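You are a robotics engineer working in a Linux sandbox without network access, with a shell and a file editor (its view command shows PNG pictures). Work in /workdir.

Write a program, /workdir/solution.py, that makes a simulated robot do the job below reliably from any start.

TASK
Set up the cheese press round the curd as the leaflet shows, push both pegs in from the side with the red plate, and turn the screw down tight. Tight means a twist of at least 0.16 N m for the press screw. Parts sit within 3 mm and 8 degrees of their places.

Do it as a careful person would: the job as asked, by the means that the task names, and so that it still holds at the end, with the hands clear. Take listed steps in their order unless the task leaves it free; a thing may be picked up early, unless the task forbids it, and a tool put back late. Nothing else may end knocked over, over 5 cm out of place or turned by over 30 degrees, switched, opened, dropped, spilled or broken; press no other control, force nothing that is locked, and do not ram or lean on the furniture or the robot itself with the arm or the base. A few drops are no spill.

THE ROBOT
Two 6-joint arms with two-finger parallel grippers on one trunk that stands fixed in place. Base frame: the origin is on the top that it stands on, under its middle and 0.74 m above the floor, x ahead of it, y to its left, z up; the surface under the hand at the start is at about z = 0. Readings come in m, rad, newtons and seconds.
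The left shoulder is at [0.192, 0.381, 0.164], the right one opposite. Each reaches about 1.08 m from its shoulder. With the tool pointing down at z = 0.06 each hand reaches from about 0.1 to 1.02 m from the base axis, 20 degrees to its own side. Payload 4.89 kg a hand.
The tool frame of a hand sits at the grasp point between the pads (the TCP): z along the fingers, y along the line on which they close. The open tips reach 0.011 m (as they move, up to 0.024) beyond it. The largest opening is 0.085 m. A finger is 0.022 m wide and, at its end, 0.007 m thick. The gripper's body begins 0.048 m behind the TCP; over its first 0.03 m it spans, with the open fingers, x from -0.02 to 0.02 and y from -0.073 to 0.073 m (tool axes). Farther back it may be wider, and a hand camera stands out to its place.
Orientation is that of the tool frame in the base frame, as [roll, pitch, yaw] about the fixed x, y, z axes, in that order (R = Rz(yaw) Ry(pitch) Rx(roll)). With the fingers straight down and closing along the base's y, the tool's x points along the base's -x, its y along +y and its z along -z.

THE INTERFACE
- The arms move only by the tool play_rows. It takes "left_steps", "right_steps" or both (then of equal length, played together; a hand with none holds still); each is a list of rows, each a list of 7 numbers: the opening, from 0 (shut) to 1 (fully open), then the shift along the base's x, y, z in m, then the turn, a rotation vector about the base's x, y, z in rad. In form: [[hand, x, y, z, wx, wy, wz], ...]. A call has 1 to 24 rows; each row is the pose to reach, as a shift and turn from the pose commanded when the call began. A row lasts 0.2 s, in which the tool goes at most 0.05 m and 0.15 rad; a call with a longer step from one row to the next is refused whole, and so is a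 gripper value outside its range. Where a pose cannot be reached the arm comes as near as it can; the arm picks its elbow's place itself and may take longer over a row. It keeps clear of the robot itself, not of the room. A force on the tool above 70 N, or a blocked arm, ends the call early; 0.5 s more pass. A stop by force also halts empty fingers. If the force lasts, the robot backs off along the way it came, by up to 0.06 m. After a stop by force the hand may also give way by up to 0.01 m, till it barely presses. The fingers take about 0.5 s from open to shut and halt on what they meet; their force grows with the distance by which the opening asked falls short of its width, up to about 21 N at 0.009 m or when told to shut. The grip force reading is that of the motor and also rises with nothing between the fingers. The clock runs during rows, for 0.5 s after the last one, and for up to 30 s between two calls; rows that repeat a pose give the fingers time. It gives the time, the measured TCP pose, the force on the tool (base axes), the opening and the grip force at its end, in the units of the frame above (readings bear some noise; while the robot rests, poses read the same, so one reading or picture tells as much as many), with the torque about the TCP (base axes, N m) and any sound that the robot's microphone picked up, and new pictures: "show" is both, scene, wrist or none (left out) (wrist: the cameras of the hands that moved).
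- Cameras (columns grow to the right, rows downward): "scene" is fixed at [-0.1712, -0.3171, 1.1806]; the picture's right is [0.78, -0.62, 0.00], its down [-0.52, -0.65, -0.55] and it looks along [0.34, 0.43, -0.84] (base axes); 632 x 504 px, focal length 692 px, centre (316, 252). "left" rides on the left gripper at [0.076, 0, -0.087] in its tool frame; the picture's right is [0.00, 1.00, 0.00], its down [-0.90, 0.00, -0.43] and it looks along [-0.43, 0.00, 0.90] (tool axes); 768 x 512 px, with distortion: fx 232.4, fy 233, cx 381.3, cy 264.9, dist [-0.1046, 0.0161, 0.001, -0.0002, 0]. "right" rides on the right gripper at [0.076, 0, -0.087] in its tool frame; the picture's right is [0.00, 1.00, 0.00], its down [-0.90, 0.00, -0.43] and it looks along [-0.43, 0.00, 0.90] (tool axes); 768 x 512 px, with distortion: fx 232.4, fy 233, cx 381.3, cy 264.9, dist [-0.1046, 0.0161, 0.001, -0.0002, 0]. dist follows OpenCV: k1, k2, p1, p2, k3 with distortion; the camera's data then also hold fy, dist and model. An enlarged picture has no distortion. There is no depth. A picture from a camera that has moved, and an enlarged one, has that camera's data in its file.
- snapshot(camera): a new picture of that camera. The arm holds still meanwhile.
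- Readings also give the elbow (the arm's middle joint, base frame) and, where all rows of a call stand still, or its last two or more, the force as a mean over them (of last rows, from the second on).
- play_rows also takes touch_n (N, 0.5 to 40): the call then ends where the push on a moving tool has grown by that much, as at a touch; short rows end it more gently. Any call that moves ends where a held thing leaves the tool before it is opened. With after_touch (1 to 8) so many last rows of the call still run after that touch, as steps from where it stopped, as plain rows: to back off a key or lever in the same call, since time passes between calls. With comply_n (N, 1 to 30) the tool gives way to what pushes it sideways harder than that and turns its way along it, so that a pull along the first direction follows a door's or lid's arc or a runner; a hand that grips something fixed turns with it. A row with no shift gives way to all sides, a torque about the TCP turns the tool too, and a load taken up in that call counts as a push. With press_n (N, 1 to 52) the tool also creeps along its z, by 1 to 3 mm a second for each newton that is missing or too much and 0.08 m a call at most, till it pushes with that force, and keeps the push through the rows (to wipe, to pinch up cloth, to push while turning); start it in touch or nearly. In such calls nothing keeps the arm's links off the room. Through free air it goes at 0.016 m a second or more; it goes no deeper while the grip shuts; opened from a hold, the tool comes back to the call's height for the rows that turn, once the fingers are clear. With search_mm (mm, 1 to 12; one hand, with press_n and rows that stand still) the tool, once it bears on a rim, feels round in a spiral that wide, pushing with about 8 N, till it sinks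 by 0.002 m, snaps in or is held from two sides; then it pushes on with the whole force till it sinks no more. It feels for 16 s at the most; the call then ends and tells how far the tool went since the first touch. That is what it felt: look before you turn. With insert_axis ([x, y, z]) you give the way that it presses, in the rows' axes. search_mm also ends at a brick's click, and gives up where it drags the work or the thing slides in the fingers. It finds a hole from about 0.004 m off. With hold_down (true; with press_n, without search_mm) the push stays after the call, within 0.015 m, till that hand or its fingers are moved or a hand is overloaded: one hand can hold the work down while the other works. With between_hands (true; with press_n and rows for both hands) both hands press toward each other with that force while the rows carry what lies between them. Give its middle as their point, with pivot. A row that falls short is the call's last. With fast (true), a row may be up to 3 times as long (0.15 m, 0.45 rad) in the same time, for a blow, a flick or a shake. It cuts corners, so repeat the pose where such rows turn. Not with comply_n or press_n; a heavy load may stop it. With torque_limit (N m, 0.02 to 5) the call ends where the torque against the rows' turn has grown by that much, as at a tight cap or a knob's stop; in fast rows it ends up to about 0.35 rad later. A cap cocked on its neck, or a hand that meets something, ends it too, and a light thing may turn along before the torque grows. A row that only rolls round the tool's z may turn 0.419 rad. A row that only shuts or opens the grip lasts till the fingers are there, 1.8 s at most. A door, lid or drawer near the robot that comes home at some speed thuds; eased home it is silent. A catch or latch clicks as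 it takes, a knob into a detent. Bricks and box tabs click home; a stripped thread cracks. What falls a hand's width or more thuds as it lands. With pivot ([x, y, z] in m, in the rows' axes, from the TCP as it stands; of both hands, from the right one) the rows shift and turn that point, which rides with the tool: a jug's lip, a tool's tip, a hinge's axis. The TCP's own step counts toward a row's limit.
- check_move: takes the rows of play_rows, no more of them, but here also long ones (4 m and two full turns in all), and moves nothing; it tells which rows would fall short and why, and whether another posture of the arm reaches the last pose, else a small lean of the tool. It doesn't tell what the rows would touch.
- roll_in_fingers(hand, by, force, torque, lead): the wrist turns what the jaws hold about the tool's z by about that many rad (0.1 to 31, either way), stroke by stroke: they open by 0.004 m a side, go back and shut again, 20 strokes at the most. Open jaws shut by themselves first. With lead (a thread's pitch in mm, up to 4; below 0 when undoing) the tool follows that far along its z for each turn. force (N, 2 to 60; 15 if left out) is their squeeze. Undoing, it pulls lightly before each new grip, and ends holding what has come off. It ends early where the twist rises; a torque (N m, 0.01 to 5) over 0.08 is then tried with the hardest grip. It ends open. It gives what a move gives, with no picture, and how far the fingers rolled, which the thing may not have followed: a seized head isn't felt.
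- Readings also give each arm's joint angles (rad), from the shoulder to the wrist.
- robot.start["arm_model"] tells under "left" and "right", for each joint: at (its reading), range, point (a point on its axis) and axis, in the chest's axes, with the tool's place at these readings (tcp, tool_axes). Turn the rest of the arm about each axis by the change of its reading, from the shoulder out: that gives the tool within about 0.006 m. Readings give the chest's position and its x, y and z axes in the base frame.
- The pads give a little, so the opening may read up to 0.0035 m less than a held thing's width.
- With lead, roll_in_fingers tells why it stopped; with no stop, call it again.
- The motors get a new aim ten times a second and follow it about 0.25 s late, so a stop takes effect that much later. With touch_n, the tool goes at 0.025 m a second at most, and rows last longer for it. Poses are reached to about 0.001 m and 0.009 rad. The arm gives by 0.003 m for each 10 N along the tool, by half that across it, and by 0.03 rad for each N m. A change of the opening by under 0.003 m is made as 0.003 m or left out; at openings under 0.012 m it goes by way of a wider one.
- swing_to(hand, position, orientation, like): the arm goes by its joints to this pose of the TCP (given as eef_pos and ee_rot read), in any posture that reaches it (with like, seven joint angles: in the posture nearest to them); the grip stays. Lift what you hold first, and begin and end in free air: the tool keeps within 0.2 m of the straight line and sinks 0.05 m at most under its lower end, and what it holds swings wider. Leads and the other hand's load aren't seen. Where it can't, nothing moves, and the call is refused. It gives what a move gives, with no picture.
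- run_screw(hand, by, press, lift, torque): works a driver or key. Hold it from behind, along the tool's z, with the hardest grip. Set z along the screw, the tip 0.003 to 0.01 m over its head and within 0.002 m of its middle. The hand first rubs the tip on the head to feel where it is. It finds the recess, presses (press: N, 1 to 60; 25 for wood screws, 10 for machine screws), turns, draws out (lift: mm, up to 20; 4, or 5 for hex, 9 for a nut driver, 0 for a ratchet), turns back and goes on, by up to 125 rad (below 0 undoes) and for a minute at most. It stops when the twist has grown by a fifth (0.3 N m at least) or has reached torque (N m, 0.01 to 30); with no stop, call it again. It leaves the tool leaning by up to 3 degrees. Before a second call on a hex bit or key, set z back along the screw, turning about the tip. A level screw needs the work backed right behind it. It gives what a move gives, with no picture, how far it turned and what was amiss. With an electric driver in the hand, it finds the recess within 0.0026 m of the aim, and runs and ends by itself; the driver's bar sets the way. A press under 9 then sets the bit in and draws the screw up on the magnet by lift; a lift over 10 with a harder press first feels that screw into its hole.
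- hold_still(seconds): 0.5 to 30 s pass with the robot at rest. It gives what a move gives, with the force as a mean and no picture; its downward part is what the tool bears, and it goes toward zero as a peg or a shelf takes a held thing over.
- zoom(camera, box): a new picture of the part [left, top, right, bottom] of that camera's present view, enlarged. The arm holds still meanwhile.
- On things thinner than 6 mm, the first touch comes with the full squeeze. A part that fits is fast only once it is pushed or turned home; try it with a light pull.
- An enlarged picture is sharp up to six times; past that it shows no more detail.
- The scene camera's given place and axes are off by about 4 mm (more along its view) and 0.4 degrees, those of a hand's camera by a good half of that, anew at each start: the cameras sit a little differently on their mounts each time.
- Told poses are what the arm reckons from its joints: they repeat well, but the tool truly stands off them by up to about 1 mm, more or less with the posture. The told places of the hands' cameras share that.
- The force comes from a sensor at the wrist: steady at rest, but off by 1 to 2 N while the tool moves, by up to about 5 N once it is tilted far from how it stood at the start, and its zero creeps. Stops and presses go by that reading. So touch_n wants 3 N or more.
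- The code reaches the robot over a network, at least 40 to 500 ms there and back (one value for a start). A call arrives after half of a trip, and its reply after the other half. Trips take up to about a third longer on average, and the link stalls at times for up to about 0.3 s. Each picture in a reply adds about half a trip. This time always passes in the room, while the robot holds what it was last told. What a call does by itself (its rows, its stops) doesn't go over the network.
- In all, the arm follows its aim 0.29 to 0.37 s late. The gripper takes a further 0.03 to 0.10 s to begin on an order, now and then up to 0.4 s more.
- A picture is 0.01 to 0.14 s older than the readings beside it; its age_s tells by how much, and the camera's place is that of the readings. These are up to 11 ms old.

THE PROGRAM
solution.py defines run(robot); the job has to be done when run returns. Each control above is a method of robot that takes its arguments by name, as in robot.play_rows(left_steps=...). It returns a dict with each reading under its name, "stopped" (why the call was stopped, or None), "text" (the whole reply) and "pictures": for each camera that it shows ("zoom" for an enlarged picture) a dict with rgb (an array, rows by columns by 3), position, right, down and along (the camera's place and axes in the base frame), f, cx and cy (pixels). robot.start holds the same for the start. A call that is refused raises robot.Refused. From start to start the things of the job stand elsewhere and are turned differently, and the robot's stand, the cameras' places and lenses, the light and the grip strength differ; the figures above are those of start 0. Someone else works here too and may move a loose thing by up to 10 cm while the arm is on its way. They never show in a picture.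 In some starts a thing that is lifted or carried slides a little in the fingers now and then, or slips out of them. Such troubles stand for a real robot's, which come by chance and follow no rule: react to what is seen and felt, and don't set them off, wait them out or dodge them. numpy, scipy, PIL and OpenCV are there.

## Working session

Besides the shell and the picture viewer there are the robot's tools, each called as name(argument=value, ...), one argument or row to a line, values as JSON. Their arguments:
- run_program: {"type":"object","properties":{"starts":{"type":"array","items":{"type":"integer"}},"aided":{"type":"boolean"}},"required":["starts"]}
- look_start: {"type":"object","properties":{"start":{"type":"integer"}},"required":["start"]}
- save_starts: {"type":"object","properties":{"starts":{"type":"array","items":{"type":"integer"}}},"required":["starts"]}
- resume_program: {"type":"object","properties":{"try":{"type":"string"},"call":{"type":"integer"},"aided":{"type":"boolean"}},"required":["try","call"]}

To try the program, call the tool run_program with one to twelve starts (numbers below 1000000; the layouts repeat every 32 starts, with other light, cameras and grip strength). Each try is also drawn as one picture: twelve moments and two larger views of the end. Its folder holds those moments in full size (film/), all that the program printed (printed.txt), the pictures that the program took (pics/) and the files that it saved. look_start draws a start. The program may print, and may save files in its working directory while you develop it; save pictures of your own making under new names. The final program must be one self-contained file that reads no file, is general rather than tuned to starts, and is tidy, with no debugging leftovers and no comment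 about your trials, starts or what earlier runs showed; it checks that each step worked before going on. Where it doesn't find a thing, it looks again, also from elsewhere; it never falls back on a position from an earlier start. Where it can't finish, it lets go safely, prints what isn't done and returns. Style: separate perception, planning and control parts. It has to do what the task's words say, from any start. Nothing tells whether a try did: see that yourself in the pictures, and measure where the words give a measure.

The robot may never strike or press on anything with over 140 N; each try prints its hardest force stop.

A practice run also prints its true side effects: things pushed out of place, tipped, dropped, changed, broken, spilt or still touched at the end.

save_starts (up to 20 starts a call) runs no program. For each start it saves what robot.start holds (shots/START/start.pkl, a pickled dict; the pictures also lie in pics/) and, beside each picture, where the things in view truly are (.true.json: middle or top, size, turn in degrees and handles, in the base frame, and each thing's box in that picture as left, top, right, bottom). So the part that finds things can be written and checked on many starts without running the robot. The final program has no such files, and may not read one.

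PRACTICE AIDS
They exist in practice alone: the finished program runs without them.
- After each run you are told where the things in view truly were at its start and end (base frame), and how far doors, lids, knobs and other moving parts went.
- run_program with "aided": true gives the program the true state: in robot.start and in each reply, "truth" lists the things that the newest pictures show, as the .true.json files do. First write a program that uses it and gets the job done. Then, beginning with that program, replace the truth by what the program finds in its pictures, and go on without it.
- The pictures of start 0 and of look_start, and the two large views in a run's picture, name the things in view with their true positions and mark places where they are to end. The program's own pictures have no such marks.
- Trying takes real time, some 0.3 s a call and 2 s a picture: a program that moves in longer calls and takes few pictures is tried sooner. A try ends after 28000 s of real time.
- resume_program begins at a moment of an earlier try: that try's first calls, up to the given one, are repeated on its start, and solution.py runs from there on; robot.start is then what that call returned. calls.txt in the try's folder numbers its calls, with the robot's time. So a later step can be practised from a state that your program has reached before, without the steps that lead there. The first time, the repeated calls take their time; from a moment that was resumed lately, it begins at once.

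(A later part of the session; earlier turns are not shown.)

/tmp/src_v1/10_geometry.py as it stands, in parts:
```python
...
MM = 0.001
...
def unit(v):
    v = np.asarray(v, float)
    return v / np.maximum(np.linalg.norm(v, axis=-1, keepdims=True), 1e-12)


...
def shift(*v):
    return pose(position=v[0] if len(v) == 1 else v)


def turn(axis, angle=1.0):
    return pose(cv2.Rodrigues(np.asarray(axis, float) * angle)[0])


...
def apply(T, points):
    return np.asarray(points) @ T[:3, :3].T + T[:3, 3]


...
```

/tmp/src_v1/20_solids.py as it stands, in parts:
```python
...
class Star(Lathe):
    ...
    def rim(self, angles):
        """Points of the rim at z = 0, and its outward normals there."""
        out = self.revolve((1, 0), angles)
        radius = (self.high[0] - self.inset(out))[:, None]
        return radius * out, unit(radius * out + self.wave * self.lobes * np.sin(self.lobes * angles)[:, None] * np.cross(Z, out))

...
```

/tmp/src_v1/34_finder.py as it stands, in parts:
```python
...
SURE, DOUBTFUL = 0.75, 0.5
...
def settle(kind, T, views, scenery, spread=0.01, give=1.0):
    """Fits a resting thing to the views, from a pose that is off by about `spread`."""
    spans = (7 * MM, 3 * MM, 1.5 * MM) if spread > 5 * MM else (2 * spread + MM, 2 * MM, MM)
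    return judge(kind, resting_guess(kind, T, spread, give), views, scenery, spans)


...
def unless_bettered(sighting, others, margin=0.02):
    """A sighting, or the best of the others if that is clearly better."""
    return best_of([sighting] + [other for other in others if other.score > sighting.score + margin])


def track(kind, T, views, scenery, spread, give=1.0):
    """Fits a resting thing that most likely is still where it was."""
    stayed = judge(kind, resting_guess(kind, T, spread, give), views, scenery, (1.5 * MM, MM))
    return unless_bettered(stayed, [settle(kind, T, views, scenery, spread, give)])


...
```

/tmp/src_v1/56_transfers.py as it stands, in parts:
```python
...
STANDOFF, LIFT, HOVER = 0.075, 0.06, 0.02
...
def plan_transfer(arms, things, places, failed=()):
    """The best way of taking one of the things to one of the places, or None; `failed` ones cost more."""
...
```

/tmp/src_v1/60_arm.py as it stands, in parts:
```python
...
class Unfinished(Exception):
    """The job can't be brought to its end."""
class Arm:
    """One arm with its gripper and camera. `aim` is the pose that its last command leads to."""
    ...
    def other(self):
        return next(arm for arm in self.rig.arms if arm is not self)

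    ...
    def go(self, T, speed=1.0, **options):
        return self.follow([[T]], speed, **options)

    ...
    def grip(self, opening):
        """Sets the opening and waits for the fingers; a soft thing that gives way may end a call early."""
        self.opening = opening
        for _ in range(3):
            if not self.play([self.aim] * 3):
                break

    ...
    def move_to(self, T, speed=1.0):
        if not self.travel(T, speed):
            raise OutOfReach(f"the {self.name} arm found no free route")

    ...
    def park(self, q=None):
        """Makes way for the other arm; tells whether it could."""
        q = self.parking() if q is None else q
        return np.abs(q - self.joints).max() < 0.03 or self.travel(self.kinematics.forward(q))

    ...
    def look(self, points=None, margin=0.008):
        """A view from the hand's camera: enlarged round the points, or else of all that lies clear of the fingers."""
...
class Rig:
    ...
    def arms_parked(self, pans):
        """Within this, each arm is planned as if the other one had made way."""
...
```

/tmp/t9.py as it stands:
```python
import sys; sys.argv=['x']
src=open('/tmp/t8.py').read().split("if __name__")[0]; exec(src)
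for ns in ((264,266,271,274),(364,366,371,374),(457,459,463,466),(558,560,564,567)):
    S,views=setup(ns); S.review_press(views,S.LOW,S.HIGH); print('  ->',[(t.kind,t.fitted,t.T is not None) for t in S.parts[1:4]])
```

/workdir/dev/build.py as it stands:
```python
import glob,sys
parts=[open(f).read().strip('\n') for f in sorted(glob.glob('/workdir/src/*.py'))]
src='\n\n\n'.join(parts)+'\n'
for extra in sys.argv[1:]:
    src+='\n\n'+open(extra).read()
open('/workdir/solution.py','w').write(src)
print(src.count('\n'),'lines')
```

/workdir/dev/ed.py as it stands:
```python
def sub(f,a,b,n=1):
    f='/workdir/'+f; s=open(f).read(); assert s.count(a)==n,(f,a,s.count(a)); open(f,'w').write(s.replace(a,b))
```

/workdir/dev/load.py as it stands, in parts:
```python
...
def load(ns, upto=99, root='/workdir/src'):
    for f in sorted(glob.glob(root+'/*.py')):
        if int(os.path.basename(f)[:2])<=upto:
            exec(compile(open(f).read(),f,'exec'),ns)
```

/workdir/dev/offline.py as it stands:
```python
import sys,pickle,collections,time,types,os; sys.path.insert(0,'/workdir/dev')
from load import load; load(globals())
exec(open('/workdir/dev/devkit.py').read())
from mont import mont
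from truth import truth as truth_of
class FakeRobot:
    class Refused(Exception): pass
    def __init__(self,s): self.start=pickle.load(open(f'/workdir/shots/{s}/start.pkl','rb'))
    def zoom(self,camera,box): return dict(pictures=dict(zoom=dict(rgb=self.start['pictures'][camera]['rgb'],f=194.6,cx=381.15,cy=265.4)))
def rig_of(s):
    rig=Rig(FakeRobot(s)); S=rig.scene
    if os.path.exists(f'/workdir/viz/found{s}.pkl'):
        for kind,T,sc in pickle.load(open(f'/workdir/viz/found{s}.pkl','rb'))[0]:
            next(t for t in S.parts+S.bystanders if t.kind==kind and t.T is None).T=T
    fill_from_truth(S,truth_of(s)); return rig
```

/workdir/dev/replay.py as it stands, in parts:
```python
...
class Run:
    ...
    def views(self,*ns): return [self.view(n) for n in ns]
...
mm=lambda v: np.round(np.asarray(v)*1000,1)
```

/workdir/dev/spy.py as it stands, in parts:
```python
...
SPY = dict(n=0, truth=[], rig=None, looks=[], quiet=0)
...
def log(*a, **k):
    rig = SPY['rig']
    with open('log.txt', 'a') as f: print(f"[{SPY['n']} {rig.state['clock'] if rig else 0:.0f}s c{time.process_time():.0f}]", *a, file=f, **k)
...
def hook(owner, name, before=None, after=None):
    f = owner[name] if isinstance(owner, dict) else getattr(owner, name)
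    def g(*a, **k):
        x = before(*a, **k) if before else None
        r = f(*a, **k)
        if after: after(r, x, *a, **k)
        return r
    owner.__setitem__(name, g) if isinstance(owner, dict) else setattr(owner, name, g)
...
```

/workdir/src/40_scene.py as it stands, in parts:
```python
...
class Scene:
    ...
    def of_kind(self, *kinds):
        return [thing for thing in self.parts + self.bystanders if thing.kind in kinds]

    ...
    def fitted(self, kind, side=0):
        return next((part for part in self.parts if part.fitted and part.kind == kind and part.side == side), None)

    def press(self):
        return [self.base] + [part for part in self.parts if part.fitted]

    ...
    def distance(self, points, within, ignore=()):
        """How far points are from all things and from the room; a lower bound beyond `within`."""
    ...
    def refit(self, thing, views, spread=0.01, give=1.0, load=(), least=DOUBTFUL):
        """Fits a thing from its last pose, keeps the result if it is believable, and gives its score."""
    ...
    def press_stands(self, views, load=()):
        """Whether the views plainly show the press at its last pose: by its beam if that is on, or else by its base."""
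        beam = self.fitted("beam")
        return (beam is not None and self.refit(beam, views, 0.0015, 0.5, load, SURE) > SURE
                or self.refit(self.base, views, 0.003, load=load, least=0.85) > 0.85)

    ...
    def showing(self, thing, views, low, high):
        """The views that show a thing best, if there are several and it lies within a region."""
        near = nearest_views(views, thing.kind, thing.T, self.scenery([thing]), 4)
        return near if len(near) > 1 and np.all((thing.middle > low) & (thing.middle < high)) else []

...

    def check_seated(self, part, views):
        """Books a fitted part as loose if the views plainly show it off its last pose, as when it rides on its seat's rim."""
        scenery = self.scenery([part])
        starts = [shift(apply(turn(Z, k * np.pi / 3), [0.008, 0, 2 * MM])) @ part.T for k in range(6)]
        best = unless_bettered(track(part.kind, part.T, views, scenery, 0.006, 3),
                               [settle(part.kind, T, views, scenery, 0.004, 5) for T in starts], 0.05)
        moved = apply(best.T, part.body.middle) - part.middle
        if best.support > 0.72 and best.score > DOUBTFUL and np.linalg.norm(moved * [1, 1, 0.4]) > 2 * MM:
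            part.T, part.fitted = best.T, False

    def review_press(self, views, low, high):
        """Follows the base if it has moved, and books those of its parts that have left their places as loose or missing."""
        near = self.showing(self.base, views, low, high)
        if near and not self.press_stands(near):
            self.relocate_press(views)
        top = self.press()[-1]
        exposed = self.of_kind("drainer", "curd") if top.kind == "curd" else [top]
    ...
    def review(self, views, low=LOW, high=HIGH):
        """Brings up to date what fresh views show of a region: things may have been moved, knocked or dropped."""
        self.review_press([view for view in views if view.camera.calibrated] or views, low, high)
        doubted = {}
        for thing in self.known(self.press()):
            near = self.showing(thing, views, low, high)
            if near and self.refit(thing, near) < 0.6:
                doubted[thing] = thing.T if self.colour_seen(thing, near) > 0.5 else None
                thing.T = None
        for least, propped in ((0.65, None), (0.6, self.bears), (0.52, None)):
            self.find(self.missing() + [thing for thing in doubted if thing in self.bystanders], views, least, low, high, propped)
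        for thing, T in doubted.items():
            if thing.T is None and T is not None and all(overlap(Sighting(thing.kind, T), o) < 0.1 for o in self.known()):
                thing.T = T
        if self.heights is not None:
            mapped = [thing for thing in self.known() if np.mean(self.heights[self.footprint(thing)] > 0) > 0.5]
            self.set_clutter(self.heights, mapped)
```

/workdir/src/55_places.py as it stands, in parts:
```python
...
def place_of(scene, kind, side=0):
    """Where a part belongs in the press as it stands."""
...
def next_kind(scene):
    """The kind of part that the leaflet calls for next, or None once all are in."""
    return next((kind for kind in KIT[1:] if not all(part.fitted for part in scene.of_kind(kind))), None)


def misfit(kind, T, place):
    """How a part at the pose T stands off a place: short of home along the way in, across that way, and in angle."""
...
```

```bash
cd /workdir && cat > /tmp/e.py <<'EOF'
exec(open('/workdir/dev/ed.py').read())
sub('src/40_scene.py', '''        """Books a fitted part as loose if the views plainly show it off its last pose, as when it rides on its seat's rim."""
        scenery = self.scenery([part])
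        starts = [shift(apply(turn(Z, k * np.pi / 3), [0.008, 0, 2 * MM])) @ part.T for k in range(6)]
        best = unless_bettered(track(part.kind, part.T, views, scenery, 0.006, 3),
                               [settle(part.kind, T, views, scenery, 0.004, 5) for T in starts], 0.05)
        moved = apply(best.T, part.body.middle) - part.middle
        if best.support > 0.72 and best.score > DOUBTFUL and np.linalg.norm(moved * [1, 1, 0.4]) > 2 * MM:
            part.T, part.fitted = best.T, False
''', '''        """Books a fitted part as loose if its edges are plainly seen off its place, as when it rides on its seat's rim."""
        scenery = self.scenery([part])
        starts = [part.T] + [shift(apply(turn(Z, k * np.pi / 3), [0.008, 0, 2 * MM])) @ part.T for k in range(6)]
        best = max((settle(part.kind, T, views, scenery, 0.004, 5) for T in starts), key=lambda sighting: sighting.support)
        seated = settle(part.kind, part.T, views, scenery, 0.5 * MM, 0.5)
        if best.support > max(0.72, seated.support + 0.1) and distance(best.T, part.T) > 2 * MM:
            part.T, part.fitted = best.T, False

    def holds_curd(self, thing):
        """Whether a thing is the drainer with the curd in it, which hides too much of it for its colour to tell."""
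        curd, = self.of_kind("curd")
        return thing.kind == "drainer" and curd.T is not None and np.linalg.norm(curd.middle - thing.middle) < 0.025
''')
sub('src/40_scene.py', '''            if near and self.refit(thing, near) < 0.6:''', '''            if near and not self.holds_curd(thing) and self.refit(thing, near) < 0.6:''')
EOF
python /tmp/e.py; python /tmp/t9.py
timeout 560 python /tmp/t10.py 036 038 040 > /tmp/o1.txt 2>&1 & timeout 560 python /tmp/t10.py 039 041 > /tmp/o2.txt 2>&1; wait; cat /tmp/o1.txt /tmp/o2.txt | awk '/\|/{print} !/\|/{n[$4]++} END{for(k in n) print "unchanged",k,n[k]}'; cat dev/drop.py
```

```text
(264, 266, 271, 274) base 0.88 0.74 [3.756e+02 2.210e+01 1.000e-01] [376.4  22.2  34.8]
  -> [('dish', True, True), ('drainer', False, True), ('curd', False, True)]
(364, 366, 371, 374) base 0.88 0.76 [3.756e+02 2.200e+01 2.000e-01] [376.4  22.2  35.1]
  -> [('dish', True, True), ('drainer', False, True), ('curd', False, True)]
(457, 459, 463, 466) base 0.87 0.78 [375.4  22.5   0.4] [376.1  22.6  35.3]
  -> [('dish', True, True), ('drainer', False, True), ('curd', False, True)]
(558, 560, 564, 567) base 0.88 0.75 [3.755e+02 2.240e+01 1.000e-01] [376.2  22.7  35.3]
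  -> [('dish', True, True), ('drainer', True, True), ('curd', True, True)]
039_start64 214 top follower 4 | follower -> (array([-2.1, -0.7, 15.5]), array([-0.1,  0.4, 16.4]))
unchanged dish 3
unchanged block 3
unchanged curd 12
unchanged drainer 12
unchanged follower 2
unchanged hoop 1
unchanged post 12
# ---- development only: lets parts go in mid-carry, to practise the recovery (build after dev/spy.py)
import random
DROP = dict(left=None, done=Counter(), chance=globals().get('CHANCE', 0.55), kinds=globals().get('DROP_KINDS', KIT))
def _arm_drop(r, x, arm, o):
    if o in (0, CURD_GAP) and not arm.load and not SPY.get('wind'):
        DROP['left'] = random.randint(8, 55) if random.random() < DROP['chance'] else None
hook(Arm, 'grip', after=_arm_drop)
_play = Arm.play
def _dropping(arm, poses, **options):
    kind = arm.load and arm.load.thing.kind
    if not kind or options or DROP['left'] is None or DROP['done'][kind] >= KIT.count(kind) or kind not in DROP['kinds'] or poses[0] is poses[-1]:
        return _play(arm, poses, **options)
    if DROP['left'] >= len(poses):
        DROP['left'] -= len(poses)
        return _play(arm, poses, **options)
    k, DROP['left'] = DROP['left'], None
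    DROP['done'][kind] += 1
    poses = list(poses[:k + 3]); poses += [poses[-1]] * (k + 3 - len(poses)); poses = poses[:24]
    rows = [[min(max((arm.opening if i < min(k, 22) else arm.gap + 0.009) / FULL_GAP, 0.0), 1.0), *(T[:3, 3] - arm.aim[:3, 3]), *rotvec_between(arm.aim, T)] for i, T in enumerate(poses)]
    arm.rig.call('play_rows', **{f'{arm.name}_steps': np.array(rows).tolist()})
    arm.aim = arm.tool
    log('  STOP (made) drop of', kind, 'at', np.round(apply(arm.tool @ arm.load.T, arm.load.thing.body.middle), 3))
    return 'the held thing left the tool'
Arm.play = _dropping
def _truth_after(r, x, rig, spot):
    for t in SPY['truth']:
        kind = ALL.get(t['name'])
        if kind in KIT:
            near = min([np.linalg.norm(p.middle - t['centre']) for p in rig.scene.of_kind(kind) if p.T is not None] + [9])
            if near > 0.005: log('  STOP (off)', kind, t['centre'], 'tilt', t.get('tilt'), f'{near*1000:.0f} mm')
hook(G, 'look_again', after=_truth_after)
```

```bash
cd /workdir && cat > /tmp/e.py <<'EOF'
exec(open('/workdir/dev/ed.py').read())
sub('src/40_scene.py', '''        best = max((settle(part.kind, T, views, scenery, 0.004, 5) for T in starts), key=lambda sighting: sighting.support)
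''', '''        best = max((settle(part.kind, T, views, scenery, 0.004, 5) for T in starts),
                   key=lambda sighting: sighting.support * (sighting.T[2, 3] < part.T[2, 3] + 0.009))
''')
sub('src/40_scene.py', '''        if best.support > max(0.72, seated.support + 0.1) and distance(best.T, part.T) > 2 * MM:''', '''        if best.support > max(0.72, seated.support + 0.1) and distance(best.T, part.T) > 2 * MM:''')
EOF
python /tmp/e.py; cat > /tmp/t12.py <<'EOF'
exec(open('/workdir/dev/replay.py').read())
R=Run('039_start64'); ns=[k for k in R.by if 214<k][:4]; views=R.views(*ns); S=R.rig.scene; part=S.press()[-1]
near=S.showing(S.base,views,S.LOW,S.HIGH); S.press_stands(near); near=S.showing(part,views,S.LOW,S.HIGH); sc=S.scenery([part])
starts=[part.T]+[shift(apply(turn(Z,k*np.pi/3),[0.008,0,2*MM]))@part.T for k in range(6)]
f=lambda s:f"{s.score:.2f} {s.support:.2f} {mm(apply(s.T,part.body.middle)-part.middle)}"
print(f(settle(part.kind,part.T,near,sc,0.0005,0.5)),'| old',f(track(part.kind,part.T,near,sc,0.006,3)))
for T in starts: print(f(settle(part.kind,T,near,sc,0.004,5)))
print([t for t in R.truth if 'foll' in t['name'] or 'block' in t['name'] or 'hoop' in t['name']])
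EOF
python /tmp/t12.py; sed -n '/\[21[0-9] /,+12p' runs/039_start64/log.txt | cut -c1-160 | head -24
```

```text
0.20 0.61 [-1.2 -0.5  0.2] | old 0.25 0.74 [-2.1 -0.8  6.2]
0.26 0.76 [-2.1 -0.7 15.5]
0.13 0.40 [ 7.  -0.4 -3.3]
0.16 0.44 [ 1.7  7.2 -0.5]
0.25 0.74 [-2.  -0.8  6.5]
0.25 0.74 [-2.  -0.8  6.4]
0.25 0.74 [-2.  -0.8  6.4]
0.25 0.74 [-2.  -0.8  6.4]
[{'name': 'mould hoop', 'centre': [0.361, 0.31, 0.071], 'size': [0.066, 0.066, 0.052], 'yaw': 105.0, 'tilt': 0, 'foot_top_z': [0.045, 0.097]}, {'name': 'follower', 'centre': [0.361, 0.31, 0.097], 'size': [0.059, 0.059, 0.033], 'yaw': 140.0, 'tilt': 0, 'foot_top_z': [0.081, 0.114]}, {'name': 'pressure block', 'centre': [0.361, 0.31, 0.115], 'size': [0.04, 0.04, 0.026], 'yaw': -169.0, 'tilt': 0, 'foot_top_z': [0.102, 0.128]}]
[210 461s c95]     held block 0.85 d[ 1.  -0.3  0.4] r[  0. -25.   0.] e[-0.5  0.8 -0.1]
[210 461s c96]     refit base 0.93 v2 d[-1.2  1.   0. ] r3 e[-1.4  0.3 -0.5]
[210 461s c96]     refit follower 0.63 v2 d[ 0.6 -0.3  0.1] r0 e[-0.7  0.6 -0. ]
[211 464s c96]   STOP (made) drop of block at [0.362 0.312 0.131]
[212 467s c96]     grip gap 0.0 f32.8
[212 467s c96] TROUBLE the block slipped out of the right hand
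[214 473s c96] -- look_again [0.363 0.312 0.133]
[228 516s c106] -- search_table 
[286 644s c175]   STOP (off) block [0.361, 0.31, 0.115] tilt 0 9000 mm
[286 644s c175] -- search_table 
[315 718s c178]     refit base 0.81 v4 d[0. 0. 0.] r0 e[-0.7 -0.   0.2]
[315 718s c192]     relocate_press True
[315 718s c193]     refit post 0.81 v4 d[-0.7  0.5 -0.2] r5 e[-0.4  0.8  0.1]
```

```bash
cd /workdir && python - <<'EOF'
import re
s=open('src/40_scene.py').read()
a=s.index('    def check_seated('); b=s.index('    def holds_curd(')
s=s[:a]+'''    def check_seated(self, part, views):
        """Books a fitted part as loose if it is plainly seen off its place.

        The drainer may ride on the ring in the dish; it shows little of its colour there, and is told by its edges alone."""
        scenery = self.scenery([part])
        if part.kind == "drainer":
            starts = [part.T] + [shift(apply(turn(Z, k * np.pi / 3), [0.008, 0, 2 * MM])) @ part.T for k in range(6)]
            best = max((settle("drainer", T, views, scenery, 0.004, 5) for T in starts), key=lambda sighting: sighting.support)
            plain = best.support > max(0.72, settle("drainer", part.T, views, scenery, 0.5 * MM, 0.5).support + 0.1)
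        else:
            best = track(part.kind, part.T, views, scenery, 0.006, 3)
            plain = best.score > 0.65
        if plain and np.linalg.norm((apply(best.T, part.body.middle) - part.middle) * [1, 1, 0.4]) > 2 * MM:
            part.T, part.fitted = best.T, False

'''+s[b:]
open('src/40_scene.py','w').write(s)
EOF
python /tmp/t9.py | grep -- '->'
cat > dev/ride.py <<'EOF'
# dev: after the curd is in, secretly sets the drainer (with the curd) off its seat; lets hoop, follower, block and beam go early
import random
RIDE = dict(done=False)
def _ride(job):
    rig, S = job.rig, job.scene
    if next_kind(S) == 'peg': raise Unfinished('enough')
    if next_kind(S) != 'hoop' or RIDE['done']: return
    RIDE['done'] = True
    far = random.choice(FAR)
    if not far: return
    drainer, curd = S.fitted('drainer'), S.fitted('curd'); T0, C0 = drainer.T, curd.T
    curd.T = None; drainer.fitted = False
    with rig.arms_parked(Arm.PARKING):
        P = plan_transfer(rig.ready_arms, [drainer], [place_of(S, 'drainer')])
    curd.T = C0; drainer.fitted = True
    arm = P.arm; arm.other.park(P.parking); arm.grip(P.grasp.gap)
    arm.move_to(P.tool @ shift(0, 0, -STANDOFF)); arm.go(P.tool, 0.15); arm.grip(0.0)
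    side = unit(arm.aim[:3, 0] * [1, 1, 0]) * random.choice((-1, 1))
    arm.go(shift(0.008 * Z) @ arm.aim, 0.1); arm.go(shift(far * MM * side) @ arm.aim, 0.1); arm.go(shift(-0.003 * Z) @ arm.aim, 0.05)
    arm.grip(P.grasp.gap); arm.go(arm.aim @ shift(0, 0, -STANDOFF), 0.3); arm.look()
    log('  STOP (made) drainer off by', far, [(t['name'], t['centre'], t['tilt']) for t in SPY['truth'] if t['name'] in ('drainer', 'round curd')])
hook(Job, 'step', _ride)
FAR = globals().get('FAR', (5, 7, 10))
_push_in = push_in
def push_in(arm, place, aside):
    kind = arm.load.thing.kind
    early = dict(hoop=7, follower=8, block=5, beam=18).get(kind)
    if early and place.side is not None and random.random() < 0.6:
        r = _push_in(arm, place._replace(T=shift(0 * Z) @ place.T), aside)
        if r < 2 * MM:
            arm.go(shift((early * MM) * Z) @ arm.aim, 0.05); log('  STOP (made) let go early', kind)
            return misfit(kind, arm.tool @ arm.load.T, place)[0]
        return r
    return _push_in(arm, place, aside)
def _centred(r, x, arm):
    log('  centred', mm(x), '->', mm(((arm.tool @ arm.load.T)[:3, 3] - arm.rig.scene.base.T[:3, 3])[:2]))
hook(G, 'centre_mould', lambda arm: ((arm.tool @ arm.load.T)[:3, 3] - arm.rig.scene.base.T[:3, 3])[:2], _centred)
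EOF
cat >> dev/spy.py <<'EOF'
def _centred(r, x, arm):
    log('  centred', mm(x), '->', mm(((arm.tool @ arm.load.T)[:3, 3] - arm.rig.scene.base.T[:3, 3])[:2]))
hook(G, 'centre_mould', lambda arm: ((arm.tool @ arm.load.T)[:3, 3] - arm.rig.scene.base.T[:3, 3])[:2], _centred)
EOF
python - <<'EOF'
s=open('/workdir/dev/ride.py').read(); s=s[:s.index('def _centred')]; open('/workdir/dev/ride.py','w').write(s)
EOF
python dev/build.py && python /tmp/lint.py | tail -1; python dev/build.py dev/spy.py dev/ride.py
```

```text
  -> [('dish', True, True), ('drainer', False, True), ('curd', False, True)]
  -> [('dish', True, True), ('drainer', False, True), ('curd', False, True)]
  -> [('dish', True, True), ('drainer', False, True), ('curd', False, True)]
  -> [('dish', True, True), ('drainer', True, True), ('curd', True, True)]
3141 lines
max len 130 0 66
3279 lines
```

run_program(
  starts=[54,55,52,53,99,57],
  aided=true,
)

```text
start 54: the program ran to its end; ended at 1042 s after 507 calls; force stops 0; side effects: none; picture: runs/052_start54/film.png
truly, at the start (base frame, m): cheese press base middle [0.377, 0.023, 0.021], turned -3.0 degrees; press post middle [0.32, -0.135, 0.096], turned -57.0 degrees; locking peg middle [0.192, -0.233, 0.006], turned -102.0 degrees; press post middle [0.096, -0.088, 0.014], turned 102.0 degrees; locking peg middle [0.274, -0.27, 0.006], turned -79.0 degrees; whey dish middle [0.264, 0.194, 0.012], turned -79.0 degrees; drainer middle [0.216, 0.382, 0.009], turned -177.0 degrees; round curd middle [0.46, 0.292, 0.021], turned 122.0 degrees; mould hoop middle [0.318, 0.359, 0.026], turned 92.0 degrees; follower middle [0.553, -0.288, 0.017], turned 171.0 degrees; pressure block middle [0.364, -0.347, 0.013], turned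 -31.0 degrees; cross beam middle [0.182, -0.028, 0.015], turned 97.0 degrees; press screw middle [0.419, -0.128, 0.016], turned 38.0 degrees; leaflet middle [0.616, 0.069, 0.133], turned -90.0 degrees; curd saucer middle [0.417, 0.232, 0.004], turned -92.0 degrees; post holder middle [0.445, -0.29, 0.017], turned -90.0 degrees
truly, at the end (base frame, m): cheese press base middle [0.377, 0.023, 0.021], turned -3.0 degrees; press post middle [0.29, 0.027, 0.107], turned -3.0 degrees; locking peg middle [0.192, -0.233, 0.006], turned -102.0 degrees; press post middle [0.465, 0.018, 0.107], turned -3.0 degrees; locking peg middle [0.274, -0.27, 0.006], turned -79.0 degrees; whey dish middle [0.378, 0.022, 0.048], turned -82.0 degrees; drainer middle [0.378, 0.023, 0.049], turned 134.0 degrees; round curd middle [0.378, 0.023, 0.063], turned 121.0 degrees; mould hoop middle [0.378, 0.023, 0.071], turned 28.0 degrees; follower middle [0.378, 0.023, 0.097], turned -166.0 degrees; pressure block middle [0.377, 0.023, 0.115], turned 24.0 degrees; cross beam middle [0.378, 0.022, 0.169], turned 177.0 degrees; press screw middle [0.419, -0.128, 0.016], turned 38.0 degrees; door gable middle [0.475, -0.625, 0.059], turned -90.0 degrees; side wall middle [0.375, -0.625, 0.038], turned -90.0 degrees; wall rack middle [0.425, -0.625, 0.009], turned -90.0 degrees
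trouble: the hoop would not go into its place
giving up: enough
not done: the peg is not fitted; the peg is not fitted; the screw is not fitted; the screw is not tight

start 55: the program ran to its end; ended at 861 s after 373 calls; force stops 0; side effects: none; picture: runs/052_start55/film.png
truly, at the start (base frame, m): cheese press base middle [0.384, -0.051, 0.021], turned -88.0 degrees; press post middle [0.149, -0.105, 0.096], turned 64.0 degrees; locking peg middle [0.33, -0.439, 0.006], turned 139.0 degrees; press post middle [0.538, -0.357, 0.015], turned 84.0 degrees; locking peg middle [0.19, -0.511, 0.006], turned 85.0 degrees; whey dish middle [0.134, 0.041, 0.012], turned -112.0 degrees; drainer middle [0.212, 0.392, 0.009], turned -96.0 degrees; round curd middle [0.532, 0.226, 0.018], turned -31.0 degrees; mould hoop middle [0.31, 0.166, 0.026], turned 64.0 degrees; follower middle [0.172, -0.373, 0.017], turned 22.0 degrees; pressure block middle [0.265, -0.304, 0.013], turned -83.0 degrees; cross beam middle [0.249, -0.022, 0.015], turned -91.0 degrees; press screw middle [0.428, -0.427, 0.016], turned -113.0 degrees; leaflet middle [0.58, -0.077, 0.133], turned -89.0 degrees; side wall middle [0.375, -0.625, 0.038], turned -90.0 degrees; door gable middle [0.475, -0.625, 0.059], turned -90.0 degrees
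truly, at the end (base frame, m): cheese press base middle [0.384, -0.051, 0.021], turned -88.0 degrees; press post middle [0.387, -0.139, 0.107], turned 92.0 degrees; locking peg middle [0.33, -0.439, 0.006], turned 139.0 degrees; press post middle [0.381, 0.036, 0.107], turned 92.0 degrees; locking peg middle [0.19, -0.511, 0.006], turned 85.0 degrees; whey dish middle [0.385, -0.052, 0.048], turned -110.0 degrees; drainer middle [0.385, -0.051, 0.049], turned -2.0 degrees; round curd middle [0.384, -0.052, 0.063], turned -56.0 degrees; mould hoop middle [0.385, -0.051, 0.071], turned 35.0 degrees; follower middle [0.385, -0.052, 0.097], turned 68.0 degrees; pressure block middle [0.386, -0.051, 0.115], turned -53.0 degrees; cross beam middle [0.384, -0.052, 0.169], turned -88.0 degrees; press screw middle [0.428, -0.427, 0.016], turned -113.0 degrees; door gable middle [0.475, -0.625, 0.059], turned -90.0 degrees; side wall middle [0.375, -0.625, 0.038], turned -90.0 degrees; wall rack middle [0.425, -0.625, 0.009], turned -90.0 degrees
trouble: the curd is not where it was seen
trouble: the post can't be brought to its place as it is held
giving up: enough
not done: the peg is not fitted; the peg is not fitted; the screw is not fitted; the screw is not tight

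start 52: the program ran to its end; ended at 626 s after 324 calls; force stops 0; side effects: none; picture: runs/052_start52/film.png
truly, at the start (base frame, m): cheese press base middle [0.287, 0.052, 0.021], turned -91.0 degrees; press post middle [0.248, -0.216, 0.096], turned 111.0 degrees; locking peg middle [0.112, -0.274, 0.009], turned 112.0 degrees; press post middle [0.224, -0.154, 0.096], turned -30.0 degrees; locking peg middle [0.013, -0.174, 0.006], turned -172.0 degrees; whey dish middle [0.307, 0.264, 0.012], turned -88.0 degrees; drainer middle [0.222, 0.385, 0.009], turned -5.0 degrees; round curd middle [0.526, 0.381, 0.018], turned 151.0 degrees; mould hoop middle [0.101, 0.232, 0.026], turned -169.0 degrees; follower middle [0.084, 0.106, 0.017], turned -28.0 degrees; pressure block middle [0.404, -0.036, 0.013], turned -54.0 degrees; cross beam middle [0.18, 0.065, 0.015], turned -90.0 degrees; press screw middle [0.304, -0.313, 0.016], turned 168.0 degrees; leaflet middle [0.574, 0.094, 0.133], turned -91.0 degrees; post holder middle [0.395, -0.19, 0.017], turned -90.0 degrees; curd saucer middle [0.36, 0.385, 0.004], turned -90.0 degrees
truly, at the end (base frame, m): cheese press base middle [0.287, 0.052, 0.021], turned -91.0 degrees; press post middle [0.289, 0.14, 0.107], turned 88.0 degrees; locking peg middle [0.112, -0.274, 0.009], turned 112.0 degrees; press post middle [0.285, -0.036, 0.107], turned -92.0 degrees; locking peg middle [0.013, -0.174, 0.006], turned -172.0 degrees; whey dish middle [0.287, 0.052, 0.048], turned -120.0 degrees; drainer middle [0.287, 0.052, 0.049], turned -68.0 degrees; round curd middle [0.288, 0.052, 0.063], turned 108.0 degrees; mould hoop middle [0.287, 0.052, 0.071], turned -157.0 degrees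; follower middle [0.287, 0.052, 0.097], turned -14.0 degrees; pressure block middle [0.288, 0.052, 0.115], turned -39.0 degrees; cross beam middle [0.287, 0.052, 0.169], turned -91.0 degrees; press screw middle [0.304, -0.313, 0.016], turned 168.0 degrees; leaflet middle [0.568, -0.765, 0.133], turned -90.0 degrees; garden board middle [0.33, -0.765, 0.011], turned -90.0 degrees; door gable middle [0.425, -0.525, 0.059], turned -90.0 degrees
giving up: enough
not done: the peg is not fitted; the peg is not fitted; the screw is not fitted; the screw is not tight

start 53: the program ran to its end; ended at 1068 s after 493 calls; force stops 0; side effects: none; picture: runs/052_start53/film.png
truly, at the start (base frame, m): cheese press base middle [0.322, -0.084, 0.021], turned -92.0 degrees; press post middle [0.168, -0.191, 0.096], turned 148.0 degrees; locking peg middle [0.349, -0.358, 0.006], turned -3.0 degrees; press post middle [0.573, -0.416, 0.096], turned -82.0 degrees; locking peg middle [0.26, -0.284, 0.006], turned -170.0 degrees; whey dish middle [0.275, 0.132, 0.012], turned 165.0 degrees; drainer middle [0.123, 0.227, 0.009], turned 22.0 degrees; round curd middle [0.323, 0.293, 0.018], turned -70.0 degrees; mould hoop middle [0.403, 0.102, 0.026], turned 5.0 degrees; follower middle [0.332, -0.278, 0.017], turned -12.0 degrees; pressure block middle [0.201, -0.516, 0.013], turned -68.0 degrees; cross beam middle [0.159, -0.018, 0.015], turned 91.0 degrees; press screw middle [0.468, -0.188, 0.016], turned -1.0 degrees; leaflet middle [0.624, -0.058, 0.133], turned -89.0 degrees; door gable middle [0.475, -0.675, 0.059], turned -90.0 degrees; gingerbread man middle [0.46, -0.545, 0.045], turned -90.0 degrees
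truly, at the end (base frame, m): cheese press base middle [0.322, -0.084, 0.021], turned -92.0 degrees; press post middle [0.318, -0.172, 0.107], turned -93.0 degrees; locking peg middle [0.349, -0.358, 0.006], turned -3.0 degrees; press post middle [0.326, 0.004, 0.107], turned -93.0 degrees; locking peg middle [0.26, -0.284, 0.006], turned -170.0 degrees; whey dish middle [0.322, -0.084, 0.048], turned 163.0 degrees; drainer middle [0.323, -0.084, 0.049], turned -100.0 degrees; round curd middle [0.323, -0.084, 0.063], turned -130.0 degrees; mould hoop middle [0.322, -0.084, 0.071], turned -20.0 degrees; follower middle [0.322, -0.085, 0.097], turned 15.0 degrees; pressure block middle [0.323, -0.084, 0.115], turned 39.0 degrees; cross beam middle [0.322, -0.084, 0.169], turned 88.0 degrees; press screw middle [0.468, -0.188, 0.016], turned -1.0 degrees; door gable middle [0.475, -0.675, 0.059], turned -90.0 degrees; side wall middle [0.375, -0.675, 0.038], turned -90.0 degrees; yellow lollipop middle [0.355, -0.557, 0.037], turned -90.0 degrees
truly, parts that move: hall door turns from 0 (shut) to 100 (open) degrees: 69 at the start, 69 to 69 on the way, 69 at the end
trouble: the hoop would not go into its place
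giving up: enough
not done: the peg is not fitted; the peg is not fitted; the screw is not fitted; the screw is not tight

start 99: the program ran to its end; ended at 1028 s after 471 calls; force stops 0; side effects: none; picture: runs/052_start99/film.png
truly, at the start (base frame, m): cheese press base middle [0.362, 0.306, 0.021], turned -88.0 degrees; press post middle [0.083, -0.067, 0.096], turned -154.0 degrees; locking peg middle [0.556, -0.041, 0.006], turned -53.0 degrees; press post middle [0.477, 0.369, 0.096], turned -69.0 degrees; locking peg middle [0.214, 0.15, 0.006], turned -59.0 degrees; whey dish middle [0.262, 0.543, 0.012], turned -87.0 degrees; drainer middle [0.144, 0.682, 0.009], turned -149.0 degrees; round curd middle [0.315, 0.67, 0.018], turned -103.0 degrees; mould hoop middle [0.392, 0.51, 0.026], turned 113.0 degrees; follower middle [0.155, 0.266, 0.017], turned 77.0 degrees; pressure block middle [0.332, 0.085, 0.013], turned -179.0 degrees; cross beam middle [0.239, 0.333, 0.015], turned -86.0 degrees; press screw middle [0.248, 0.065, 0.016], turned -95.0 degrees; post holder middle [0.445, 0.06, 0.017], turned -90.0 degrees; gingerbread man middle [0.46, -0.145, 0.045], turned -90.0 degrees; yellow lollipop middle [0.355, -0.157, 0.037], turned -90.0 degrees
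truly, at the end (base frame, m): cheese press base middle [0.362, 0.306, 0.021], turned -88.0 degrees; press post middle [0.365, 0.218, 0.107], turned -88.0 degrees; locking peg middle [0.556, -0.041, 0.006], turned -53.0 degrees; press post middle [0.358, 0.394, 0.107], turned 92.0 degrees; locking peg middle [0.214, 0.15, 0.006], turned -59.0 degrees; whey dish middle [0.362, 0.306, 0.048], turned -145.0 degrees; drainer middle [0.362, 0.306, 0.049], turned 108.0 degrees; round curd middle [0.362, 0.306, 0.063], turned -162.0 degrees; mould hoop middle [0.362, 0.305, 0.071], turned 85.0 degrees; follower middle [0.363, 0.306, 0.097], turned 109.0 degrees; pressure block middle [0.363, 0.305, 0.115], turned -148.0 degrees; cross beam middle [0.362, 0.306, 0.169], turned -88.0 degrees; press screw middle [0.248, 0.065, 0.016], turned -95.0 degrees; curd saucer middle [0.41, 0.635, 0.004], turned -90.0 degrees; garden board middle [0.38, -0.515, 0.011], turned -90.0 degrees; leaflet middle [0.618, -0.515, 0.133], turned -90.0 degrees
trouble: the hoop would not go into its place
giving up: enough
not done: the peg is not fitted; the peg is not fitted; the screw is not fitted; the screw is not tight

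start 57: the program ran to its end; ended at 1110 s after 513 calls; force stops 0; side effects: none; picture: runs/052_start57/film.png
truly, at the start (base frame, m): cheese press base middle [0.345, 0.103, 0.021], turned -89.0 degrees; press post middle [0.289, -0.135, 0.096], turned 165.0 degrees; locking peg middle [0.312, -0.062, 0.006], turned 117.0 degrees; press post middle [0.347, -0.124, 0.096], turned 125.0 degrees; locking peg middle [0.194, -0.319, 0.006], turned 168.0 degrees; whey dish middle [0.181, 0.275, 0.012], turned 20.0 degrees; round curd middle [0.369, 0.536, 0.018], turned -164.0 degrees; mould hoop middle [0.415, 0.33, 0.026], turned 1.0 degrees; follower middle [0.572, -0.144, 0.017], turned -133.0 degrees; pressure block middle [0.061, -0.128, 0.013], turned 9.0 degrees; cross beam middle [0.222, 0.051, 0.015], turned -86.0 degrees; press screw middle [0.368, -0.233, 0.016], turned -156.0 degrees; leaflet middle [0.612, 0.156, 0.133], turned -90.0 degrees; post holder middle [0.445, -0.14, 0.017], turned -90.0 degrees; gingerbread man middle [0.46, -0.345, 0.045], turned -90.0 degrees; yellow lollipop middle [0.355, -0.357, 0.037], turned -90.0 degrees
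truly, at the end (base frame, m): cheese press base middle [0.345, 0.103, 0.021], turned -89.0 degrees; press post middle [0.346, 0.015, 0.107], turned -89.0 degrees; locking peg middle [0.312, -0.062, 0.006], turned 117.0 degrees; press post middle [0.344, 0.191, 0.107], turned 91.0 degrees; locking peg middle [0.194, -0.319, 0.006], turned 168.0 degrees; whey dish middle [0.346, 0.102, 0.048], turned 4.0 degrees; drainer middle [0.346, 0.103, 0.049], turned 6.0 degrees; round curd middle [0.346, 0.103, 0.063], turned 120.0 degrees; mould hoop middle [0.346, 0.103, 0.071], turned -13.0 degrees; follower middle [0.346, 0.103, 0.097], turned -103.0 degrees; pressure block middle [0.346, 0.104, 0.115], turned -5.0 degrees; cross beam middle [0.345, 0.103, 0.169], turned -90.0 degrees; press screw middle [0.368, -0.233, 0.016], turned -156.0 degrees; garden board middle [0.38, -0.715, 0.011], turned -90.0 degrees; leaflet middle [0.619, -0.715, 0.133], turned -90.0 degrees; sugar stick middle [0.224, -0.715, 0.015], turned 0.0 degrees
trouble: the hoop would not go into its place
giving up: enough
not done: the peg is not fitted; the peg is not fitted; the screw is not fitted; the screw is not tight
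```

```bash
cd /workdir && cp /tmp/final_v1.py solution.py; for s in 54 55 52 53 99 57; do echo "#### $s"; grep -E "made|TROUBLE|== (drainer|curd|hoop)|centred|pushed (hoop|curd|drainer)|seat (hoop|foll|block|beam|drainer|curd)" runs/052_start$s/log.txt | sed -n '/pushed curd/,$p' | cut -c1-135 | sed 's/ c[0-9]*\]/]/; s/   */ /g' | awk '!/pushed hoop/{if(n){print "   pushed hoop" h; n=0; h=""} print} /pushed hoop/{n++; h=h" "$5" "$6}' | tail -n +3; done
```

```text
#### 54
[159 350s] STOP (made) drainer off by 10 [('drainer', [0.387, 0.022, 0.052], 5), ('round curd', [0.382, 0.022, 0.066], 5)]
[159 350s] == hoop hoop left cost 0.94 g0.00 w67/85 tilt 0 side 0 at [0.318 0.359 0.027] park -1.0
   pushed hoop [15.5 0.2 [15. 0.6 [15.1 0.8 [15.1 0.7 [15.5 0.6
[220 453s] TROUBLE the hoop would not go into its place
[247 535s] seat drainer False [ 2.2 9.1 69. ]
[247 535s] == drainer curd left cost 7.30 g0.00 w56/74 tilt 0 side None at [0.379 0.022 0.066] park -1.0
[267 592s] pushed curd [0.7 0.4 4.7]
[271 597s] seat drainer False [ 2.2 9.1 69. ]
[271 597s] == drainer drainer left cost 6.18 g0.50 w76/82 tilt 4 side 0 at [0.387 0.021 0.052] park -1.0
[291 645s] pushed drainer [0.1 0.3 2.5]
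[295 650s] seat drainer True [0.1 0.2 2.4]
[295 650s] == curd curd right cost 2.19 g0.00 w56/74 tilt 0 side 0 at [0.38 0.38 0.018] park -1.0
[320 710s] pushed curd [0.7 0.4 8.8]
[324 715s] seat curd True [-2. 0.9 0.8]
[324 715s] == hoop hoop right cost 1.52 g0.35 w67/85 tilt 20 side 0 at [0.262 0.22 0.027] park -1.0
   pushed hoop [1.4 0.4
[344 751s] STOP (made) let go early hoop
[344 751s] centred [0.1 0.3] -> [0.1 0.3]
[348 756s] seat hoop True [1.7 0. 9.9]
[374 795s] STOP (made) let go early follower
[378 800s] seat follower True [-1. 0.4 3. ]
[399 832s] STOP (made) let go early block
[403 837s] seat block True [-0.1 0.5 0.4]
[506 1036s] seat beam True [-1.5 0.2 1.5]
#### 55
[191 492s] STOP (made) drainer off by 5 [('drainer', [0.387, -0.05, 0.051], 3), ('round curd', [0.388, -0.049, 0.065], 3)]
[191 492s] == hoop hoop right cost 0.98 g0.00 w67/85 tilt 0 side 0 at [0.312 0.167 0.026] park -1.0
   pushed hoop [0.3 0.5
[210 527s] centred [-0.1 0.1] -> [-0.1 0.1]
[214 533s] seat hoop True [0.3 0.3 8.1]
[237 569s] seat follower True [-0.4 0.4 0.9]
[257 600s] STOP (made) let go early block
[261 605s] seat block True [1.1 0.6 0.3]
[295 669s] TROUBLE the post can't be brought to its place as it is held
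[368 849s] STOP (made) let go early beam
[372 854s] seat beam True [-1.9 2.1 3.9]
#### 52
[155 344s] STOP (made) drainer off by 5 [('drainer', [0.287, 0.056, 0.051], 4), ('round curd', [0.287, 0.054, 0.065], 4)]
[155 344s] == hoop hoop left cost 1.41 g0.35 w67/85 tilt 20 side 0 at [0.101 0.232 0.027] park -1.0
   pushed hoop [3.1 0.3
[176 378s] centred [0.1 2.7] -> [0.3 0.2]
[180 384s] seat hoop True [1.8 1.3 3.6]
[201 418s] STOP (made) let go early follower
[205 423s] seat follower True [-0.9 0.2 0.7]
[228 462s] STOP (made) let go early block
[232 467s] seat block True [0.3 0.6 0.6]
[319 614s] STOP (made) let go early beam
[323 620s] seat beam True [-0.7 0.9 1.9]
#### 53
[166 419s] STOP (made) drainer off by 10 [('drainer', [0.327, -0.09, 0.052], 5), ('round curd', [0.324, -0.087, 0.066], 5)]
[166 419s] == hoop hoop left cost 0.96 g0.00 w67/85 tilt 0 side 0 at [0.403 0.102 0.027] park -1.0
   pushed hoop [15.5 0.3 [15.2 0.1 [15.5 1.1 [15.4 0.8 [15.4 0.8
[229 530s] TROUBLE the hoop would not go into its place
[260 621s] seat drainer False [ 3. 7.1 73.6]
[260 621s] == drainer curd left cost 6.95 g0.00 w56/74 tilt 0 side None at [ 0.323 -0.084 0.066] park -1.0
[286 690s] pushed curd [0.4 0.4 0.6]
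[290 696s] seat drainer False [ 3. 7.1 73.6]
[290 696s] == drainer drainer right cost 5.22 g0.00 w76/85 tilt 4 side 0 at [ 0.327 -0.089 0.052] park -1.0
[313 764s] pushed drainer [0.2 0.9 3. ]
[317 769s] seat drainer True [-0.1 1.5 4.1]
[317 769s] == curd curd left cost 2.21 g0.00 w56/74 tilt 0 side 0 at [0.44 0.101 0.018] park -1.0
[340 817s] pushed curd [0.4 0.5 4.5]
[344 822s] seat curd True [0.7 0.8 1.2]
[344 822s] == hoop hoop right cost 1.01 g0.00 w67/85 tilt 0 side 0 at [0.259 0.181 0.026] park -1.0
   pushed hoop [1.3 0.3
[366 867s] centred [1. 0.1] -> [ 0.1 -0. ]
[370 873s] seat hoop True [ 1.8 0.4 10.1]
[394 908s] seat follower True [-0.1 0.4 2.5]
[415 944s] STOP (made) let go early block
[419 949s] seat block True [1.3 0.4 0.1]
[488 1057s] STOP (made) let go early beam
[492 1062s] seat beam True [-1.6 0.3 2.4]
#### 99
[159 383s] STOP (made) drainer off by 10 [('drainer', [0.354, 0.31, 0.052], 5), ('round curd', [0.355, 0.309, 0.066], 5)]
[159 383s] == hoop hoop left cost 0.94 g0.00 w67/85 tilt 0 side 0 at [0.392 0.51 0.027] park -1.0
   pushed hoop [15.3 0.7 [15.4 0.5 [15.1 0.6 [15.2 1.2 [15.3 1.3
[220 499s] TROUBLE the hoop would not go into its place
[248 575s] seat drainer False [ 3.1 7. 51.7]
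[248 575s] == drainer curd left cost 7.16 g0.00 w56/74 tilt 0 side None at [0.363 0.305 0.065] park -1.0
[270 639s] pushed curd [0.8 0.7 5.4]
[274 645s] seat drainer False [ 3.1 7. 51.7]
[274 645s] == drainer drainer left cost 4.98 g0.50 w76/82 tilt 3 side 0 at [0.356 0.309 0.052] park -1.0
[293 704s] pushed drainer [0.2 0.8 2. ]
[297 710s] seat drainer True [-0.2 0.6 4.3]
[297 710s] == curd curd left cost 2.10 g0.00 w56/74 tilt 0 side 0 at [0.341 0.52 0.018] park -1.0
[318 752s] pushed curd [0.7 0.3 4.5]
[322 758s] seat curd True [0.3 0.2 0.8]
[322 758s] == hoop hoop left cost 2.62 g0.35 w67/85 tilt 20 side 0 at [0.24 0.661 0.026] park -1.0
   pushed hoop [1.1 0.4
[343 802s] STOP (made) let go early hoop
[343 802s] centred [-0.3 0.2] -> [-0.3 0.2]
[347 808s] seat hoop True [1.4 0.4 0.3]
[373 852s] seat follower True [-0.2 0.7 0.3]
[394 889s] STOP (made) let go early block
[398 895s] seat block True [1.1 0.5 0.9]
[470 1023s] seat beam True [-1.6 0.2 2.1]
#### 57
[184 449s] STOP (made) drainer off by 10 [('drainer', [0.345, 0.093, 0.052], 5), ('round curd', [0.345, 0.096, 0.066], 5)]
[184 449s] == hoop hoop left cost 0.99 g0.00 w67/85 tilt 0 side 0 at [0.415 0.329 0.027] park -1.0
   pushed hoop [15.4 0.5 [15.3 0.9 [15.6 0.6 [15.6 1.1 [15.7 1.2
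[246 554s] TROUBLE the hoop would not go into its place
[276 647s] seat drainer False [ 3.3 9.5 61.1]
[276 647s] == drainer curd right cost 7.53 g0.00 w56/74 tilt 0 side None at [0.346 0.101 0.066] park -1.0
[302 720s] pushed curd [0.7 0.2 2. ]
[306 725s] seat drainer False [ 3.3 9.5 61.1]
[306 725s] == drainer drainer left cost 5.95 g0.50 w76/82 tilt 3 side 0 at [0.345 0.093 0.052] park -1.0
[328 792s] pushed drainer [-0.4 0.5 0.1]
[332 797s] seat drainer True [-0.5 0.9 1.4]
[332 797s] == curd curd right cost 2.21 g0.00 w56/74 tilt 0 side 0 at [0.1 0.14 0.018] park -1.0
[359 853s] pushed curd [0.8 0.3 1.5]
[363 858s] seat curd True [0.3 0.4 0.9]
[363 858s] == hoop hoop right cost 1.56 g0.35 w67/85 tilt 20 side 0 at [0.342 0.32 0.027] park -1.0
   pushed hoop [0.8 0.4
[383 895s] STOP (made) let go early hoop
[383 895s] centred [0.4 0.2] -> [0.4 0.2]
[387 900s] seat hoop True [1.4 0.2 7.3]
[408 936s] STOP (made) let go early follower
[412 942s] seat follower True [-1.1 0.6 1.1]
[432 972s] STOP (made) let go early block
[436 978s] seat block True [0.2 1.1 0.9]
[508 1099s] STOP (made) let go early beam
[512 1104s] seat beam True [-1.2 0.4 2.5]
```

```bash
cd /workdir && python dev/build.py && python /tmp/lint.py | tail -1 && cp solution.py /tmp/final_v2.py && md5sum solution.py && grep -n "open(\|pickle\|SPY\|workdir" solution.py
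```

```text
3141 lines
max len 130 0 66
cd42e0d6759004a790f7e2a4359c280d  solution.py
```

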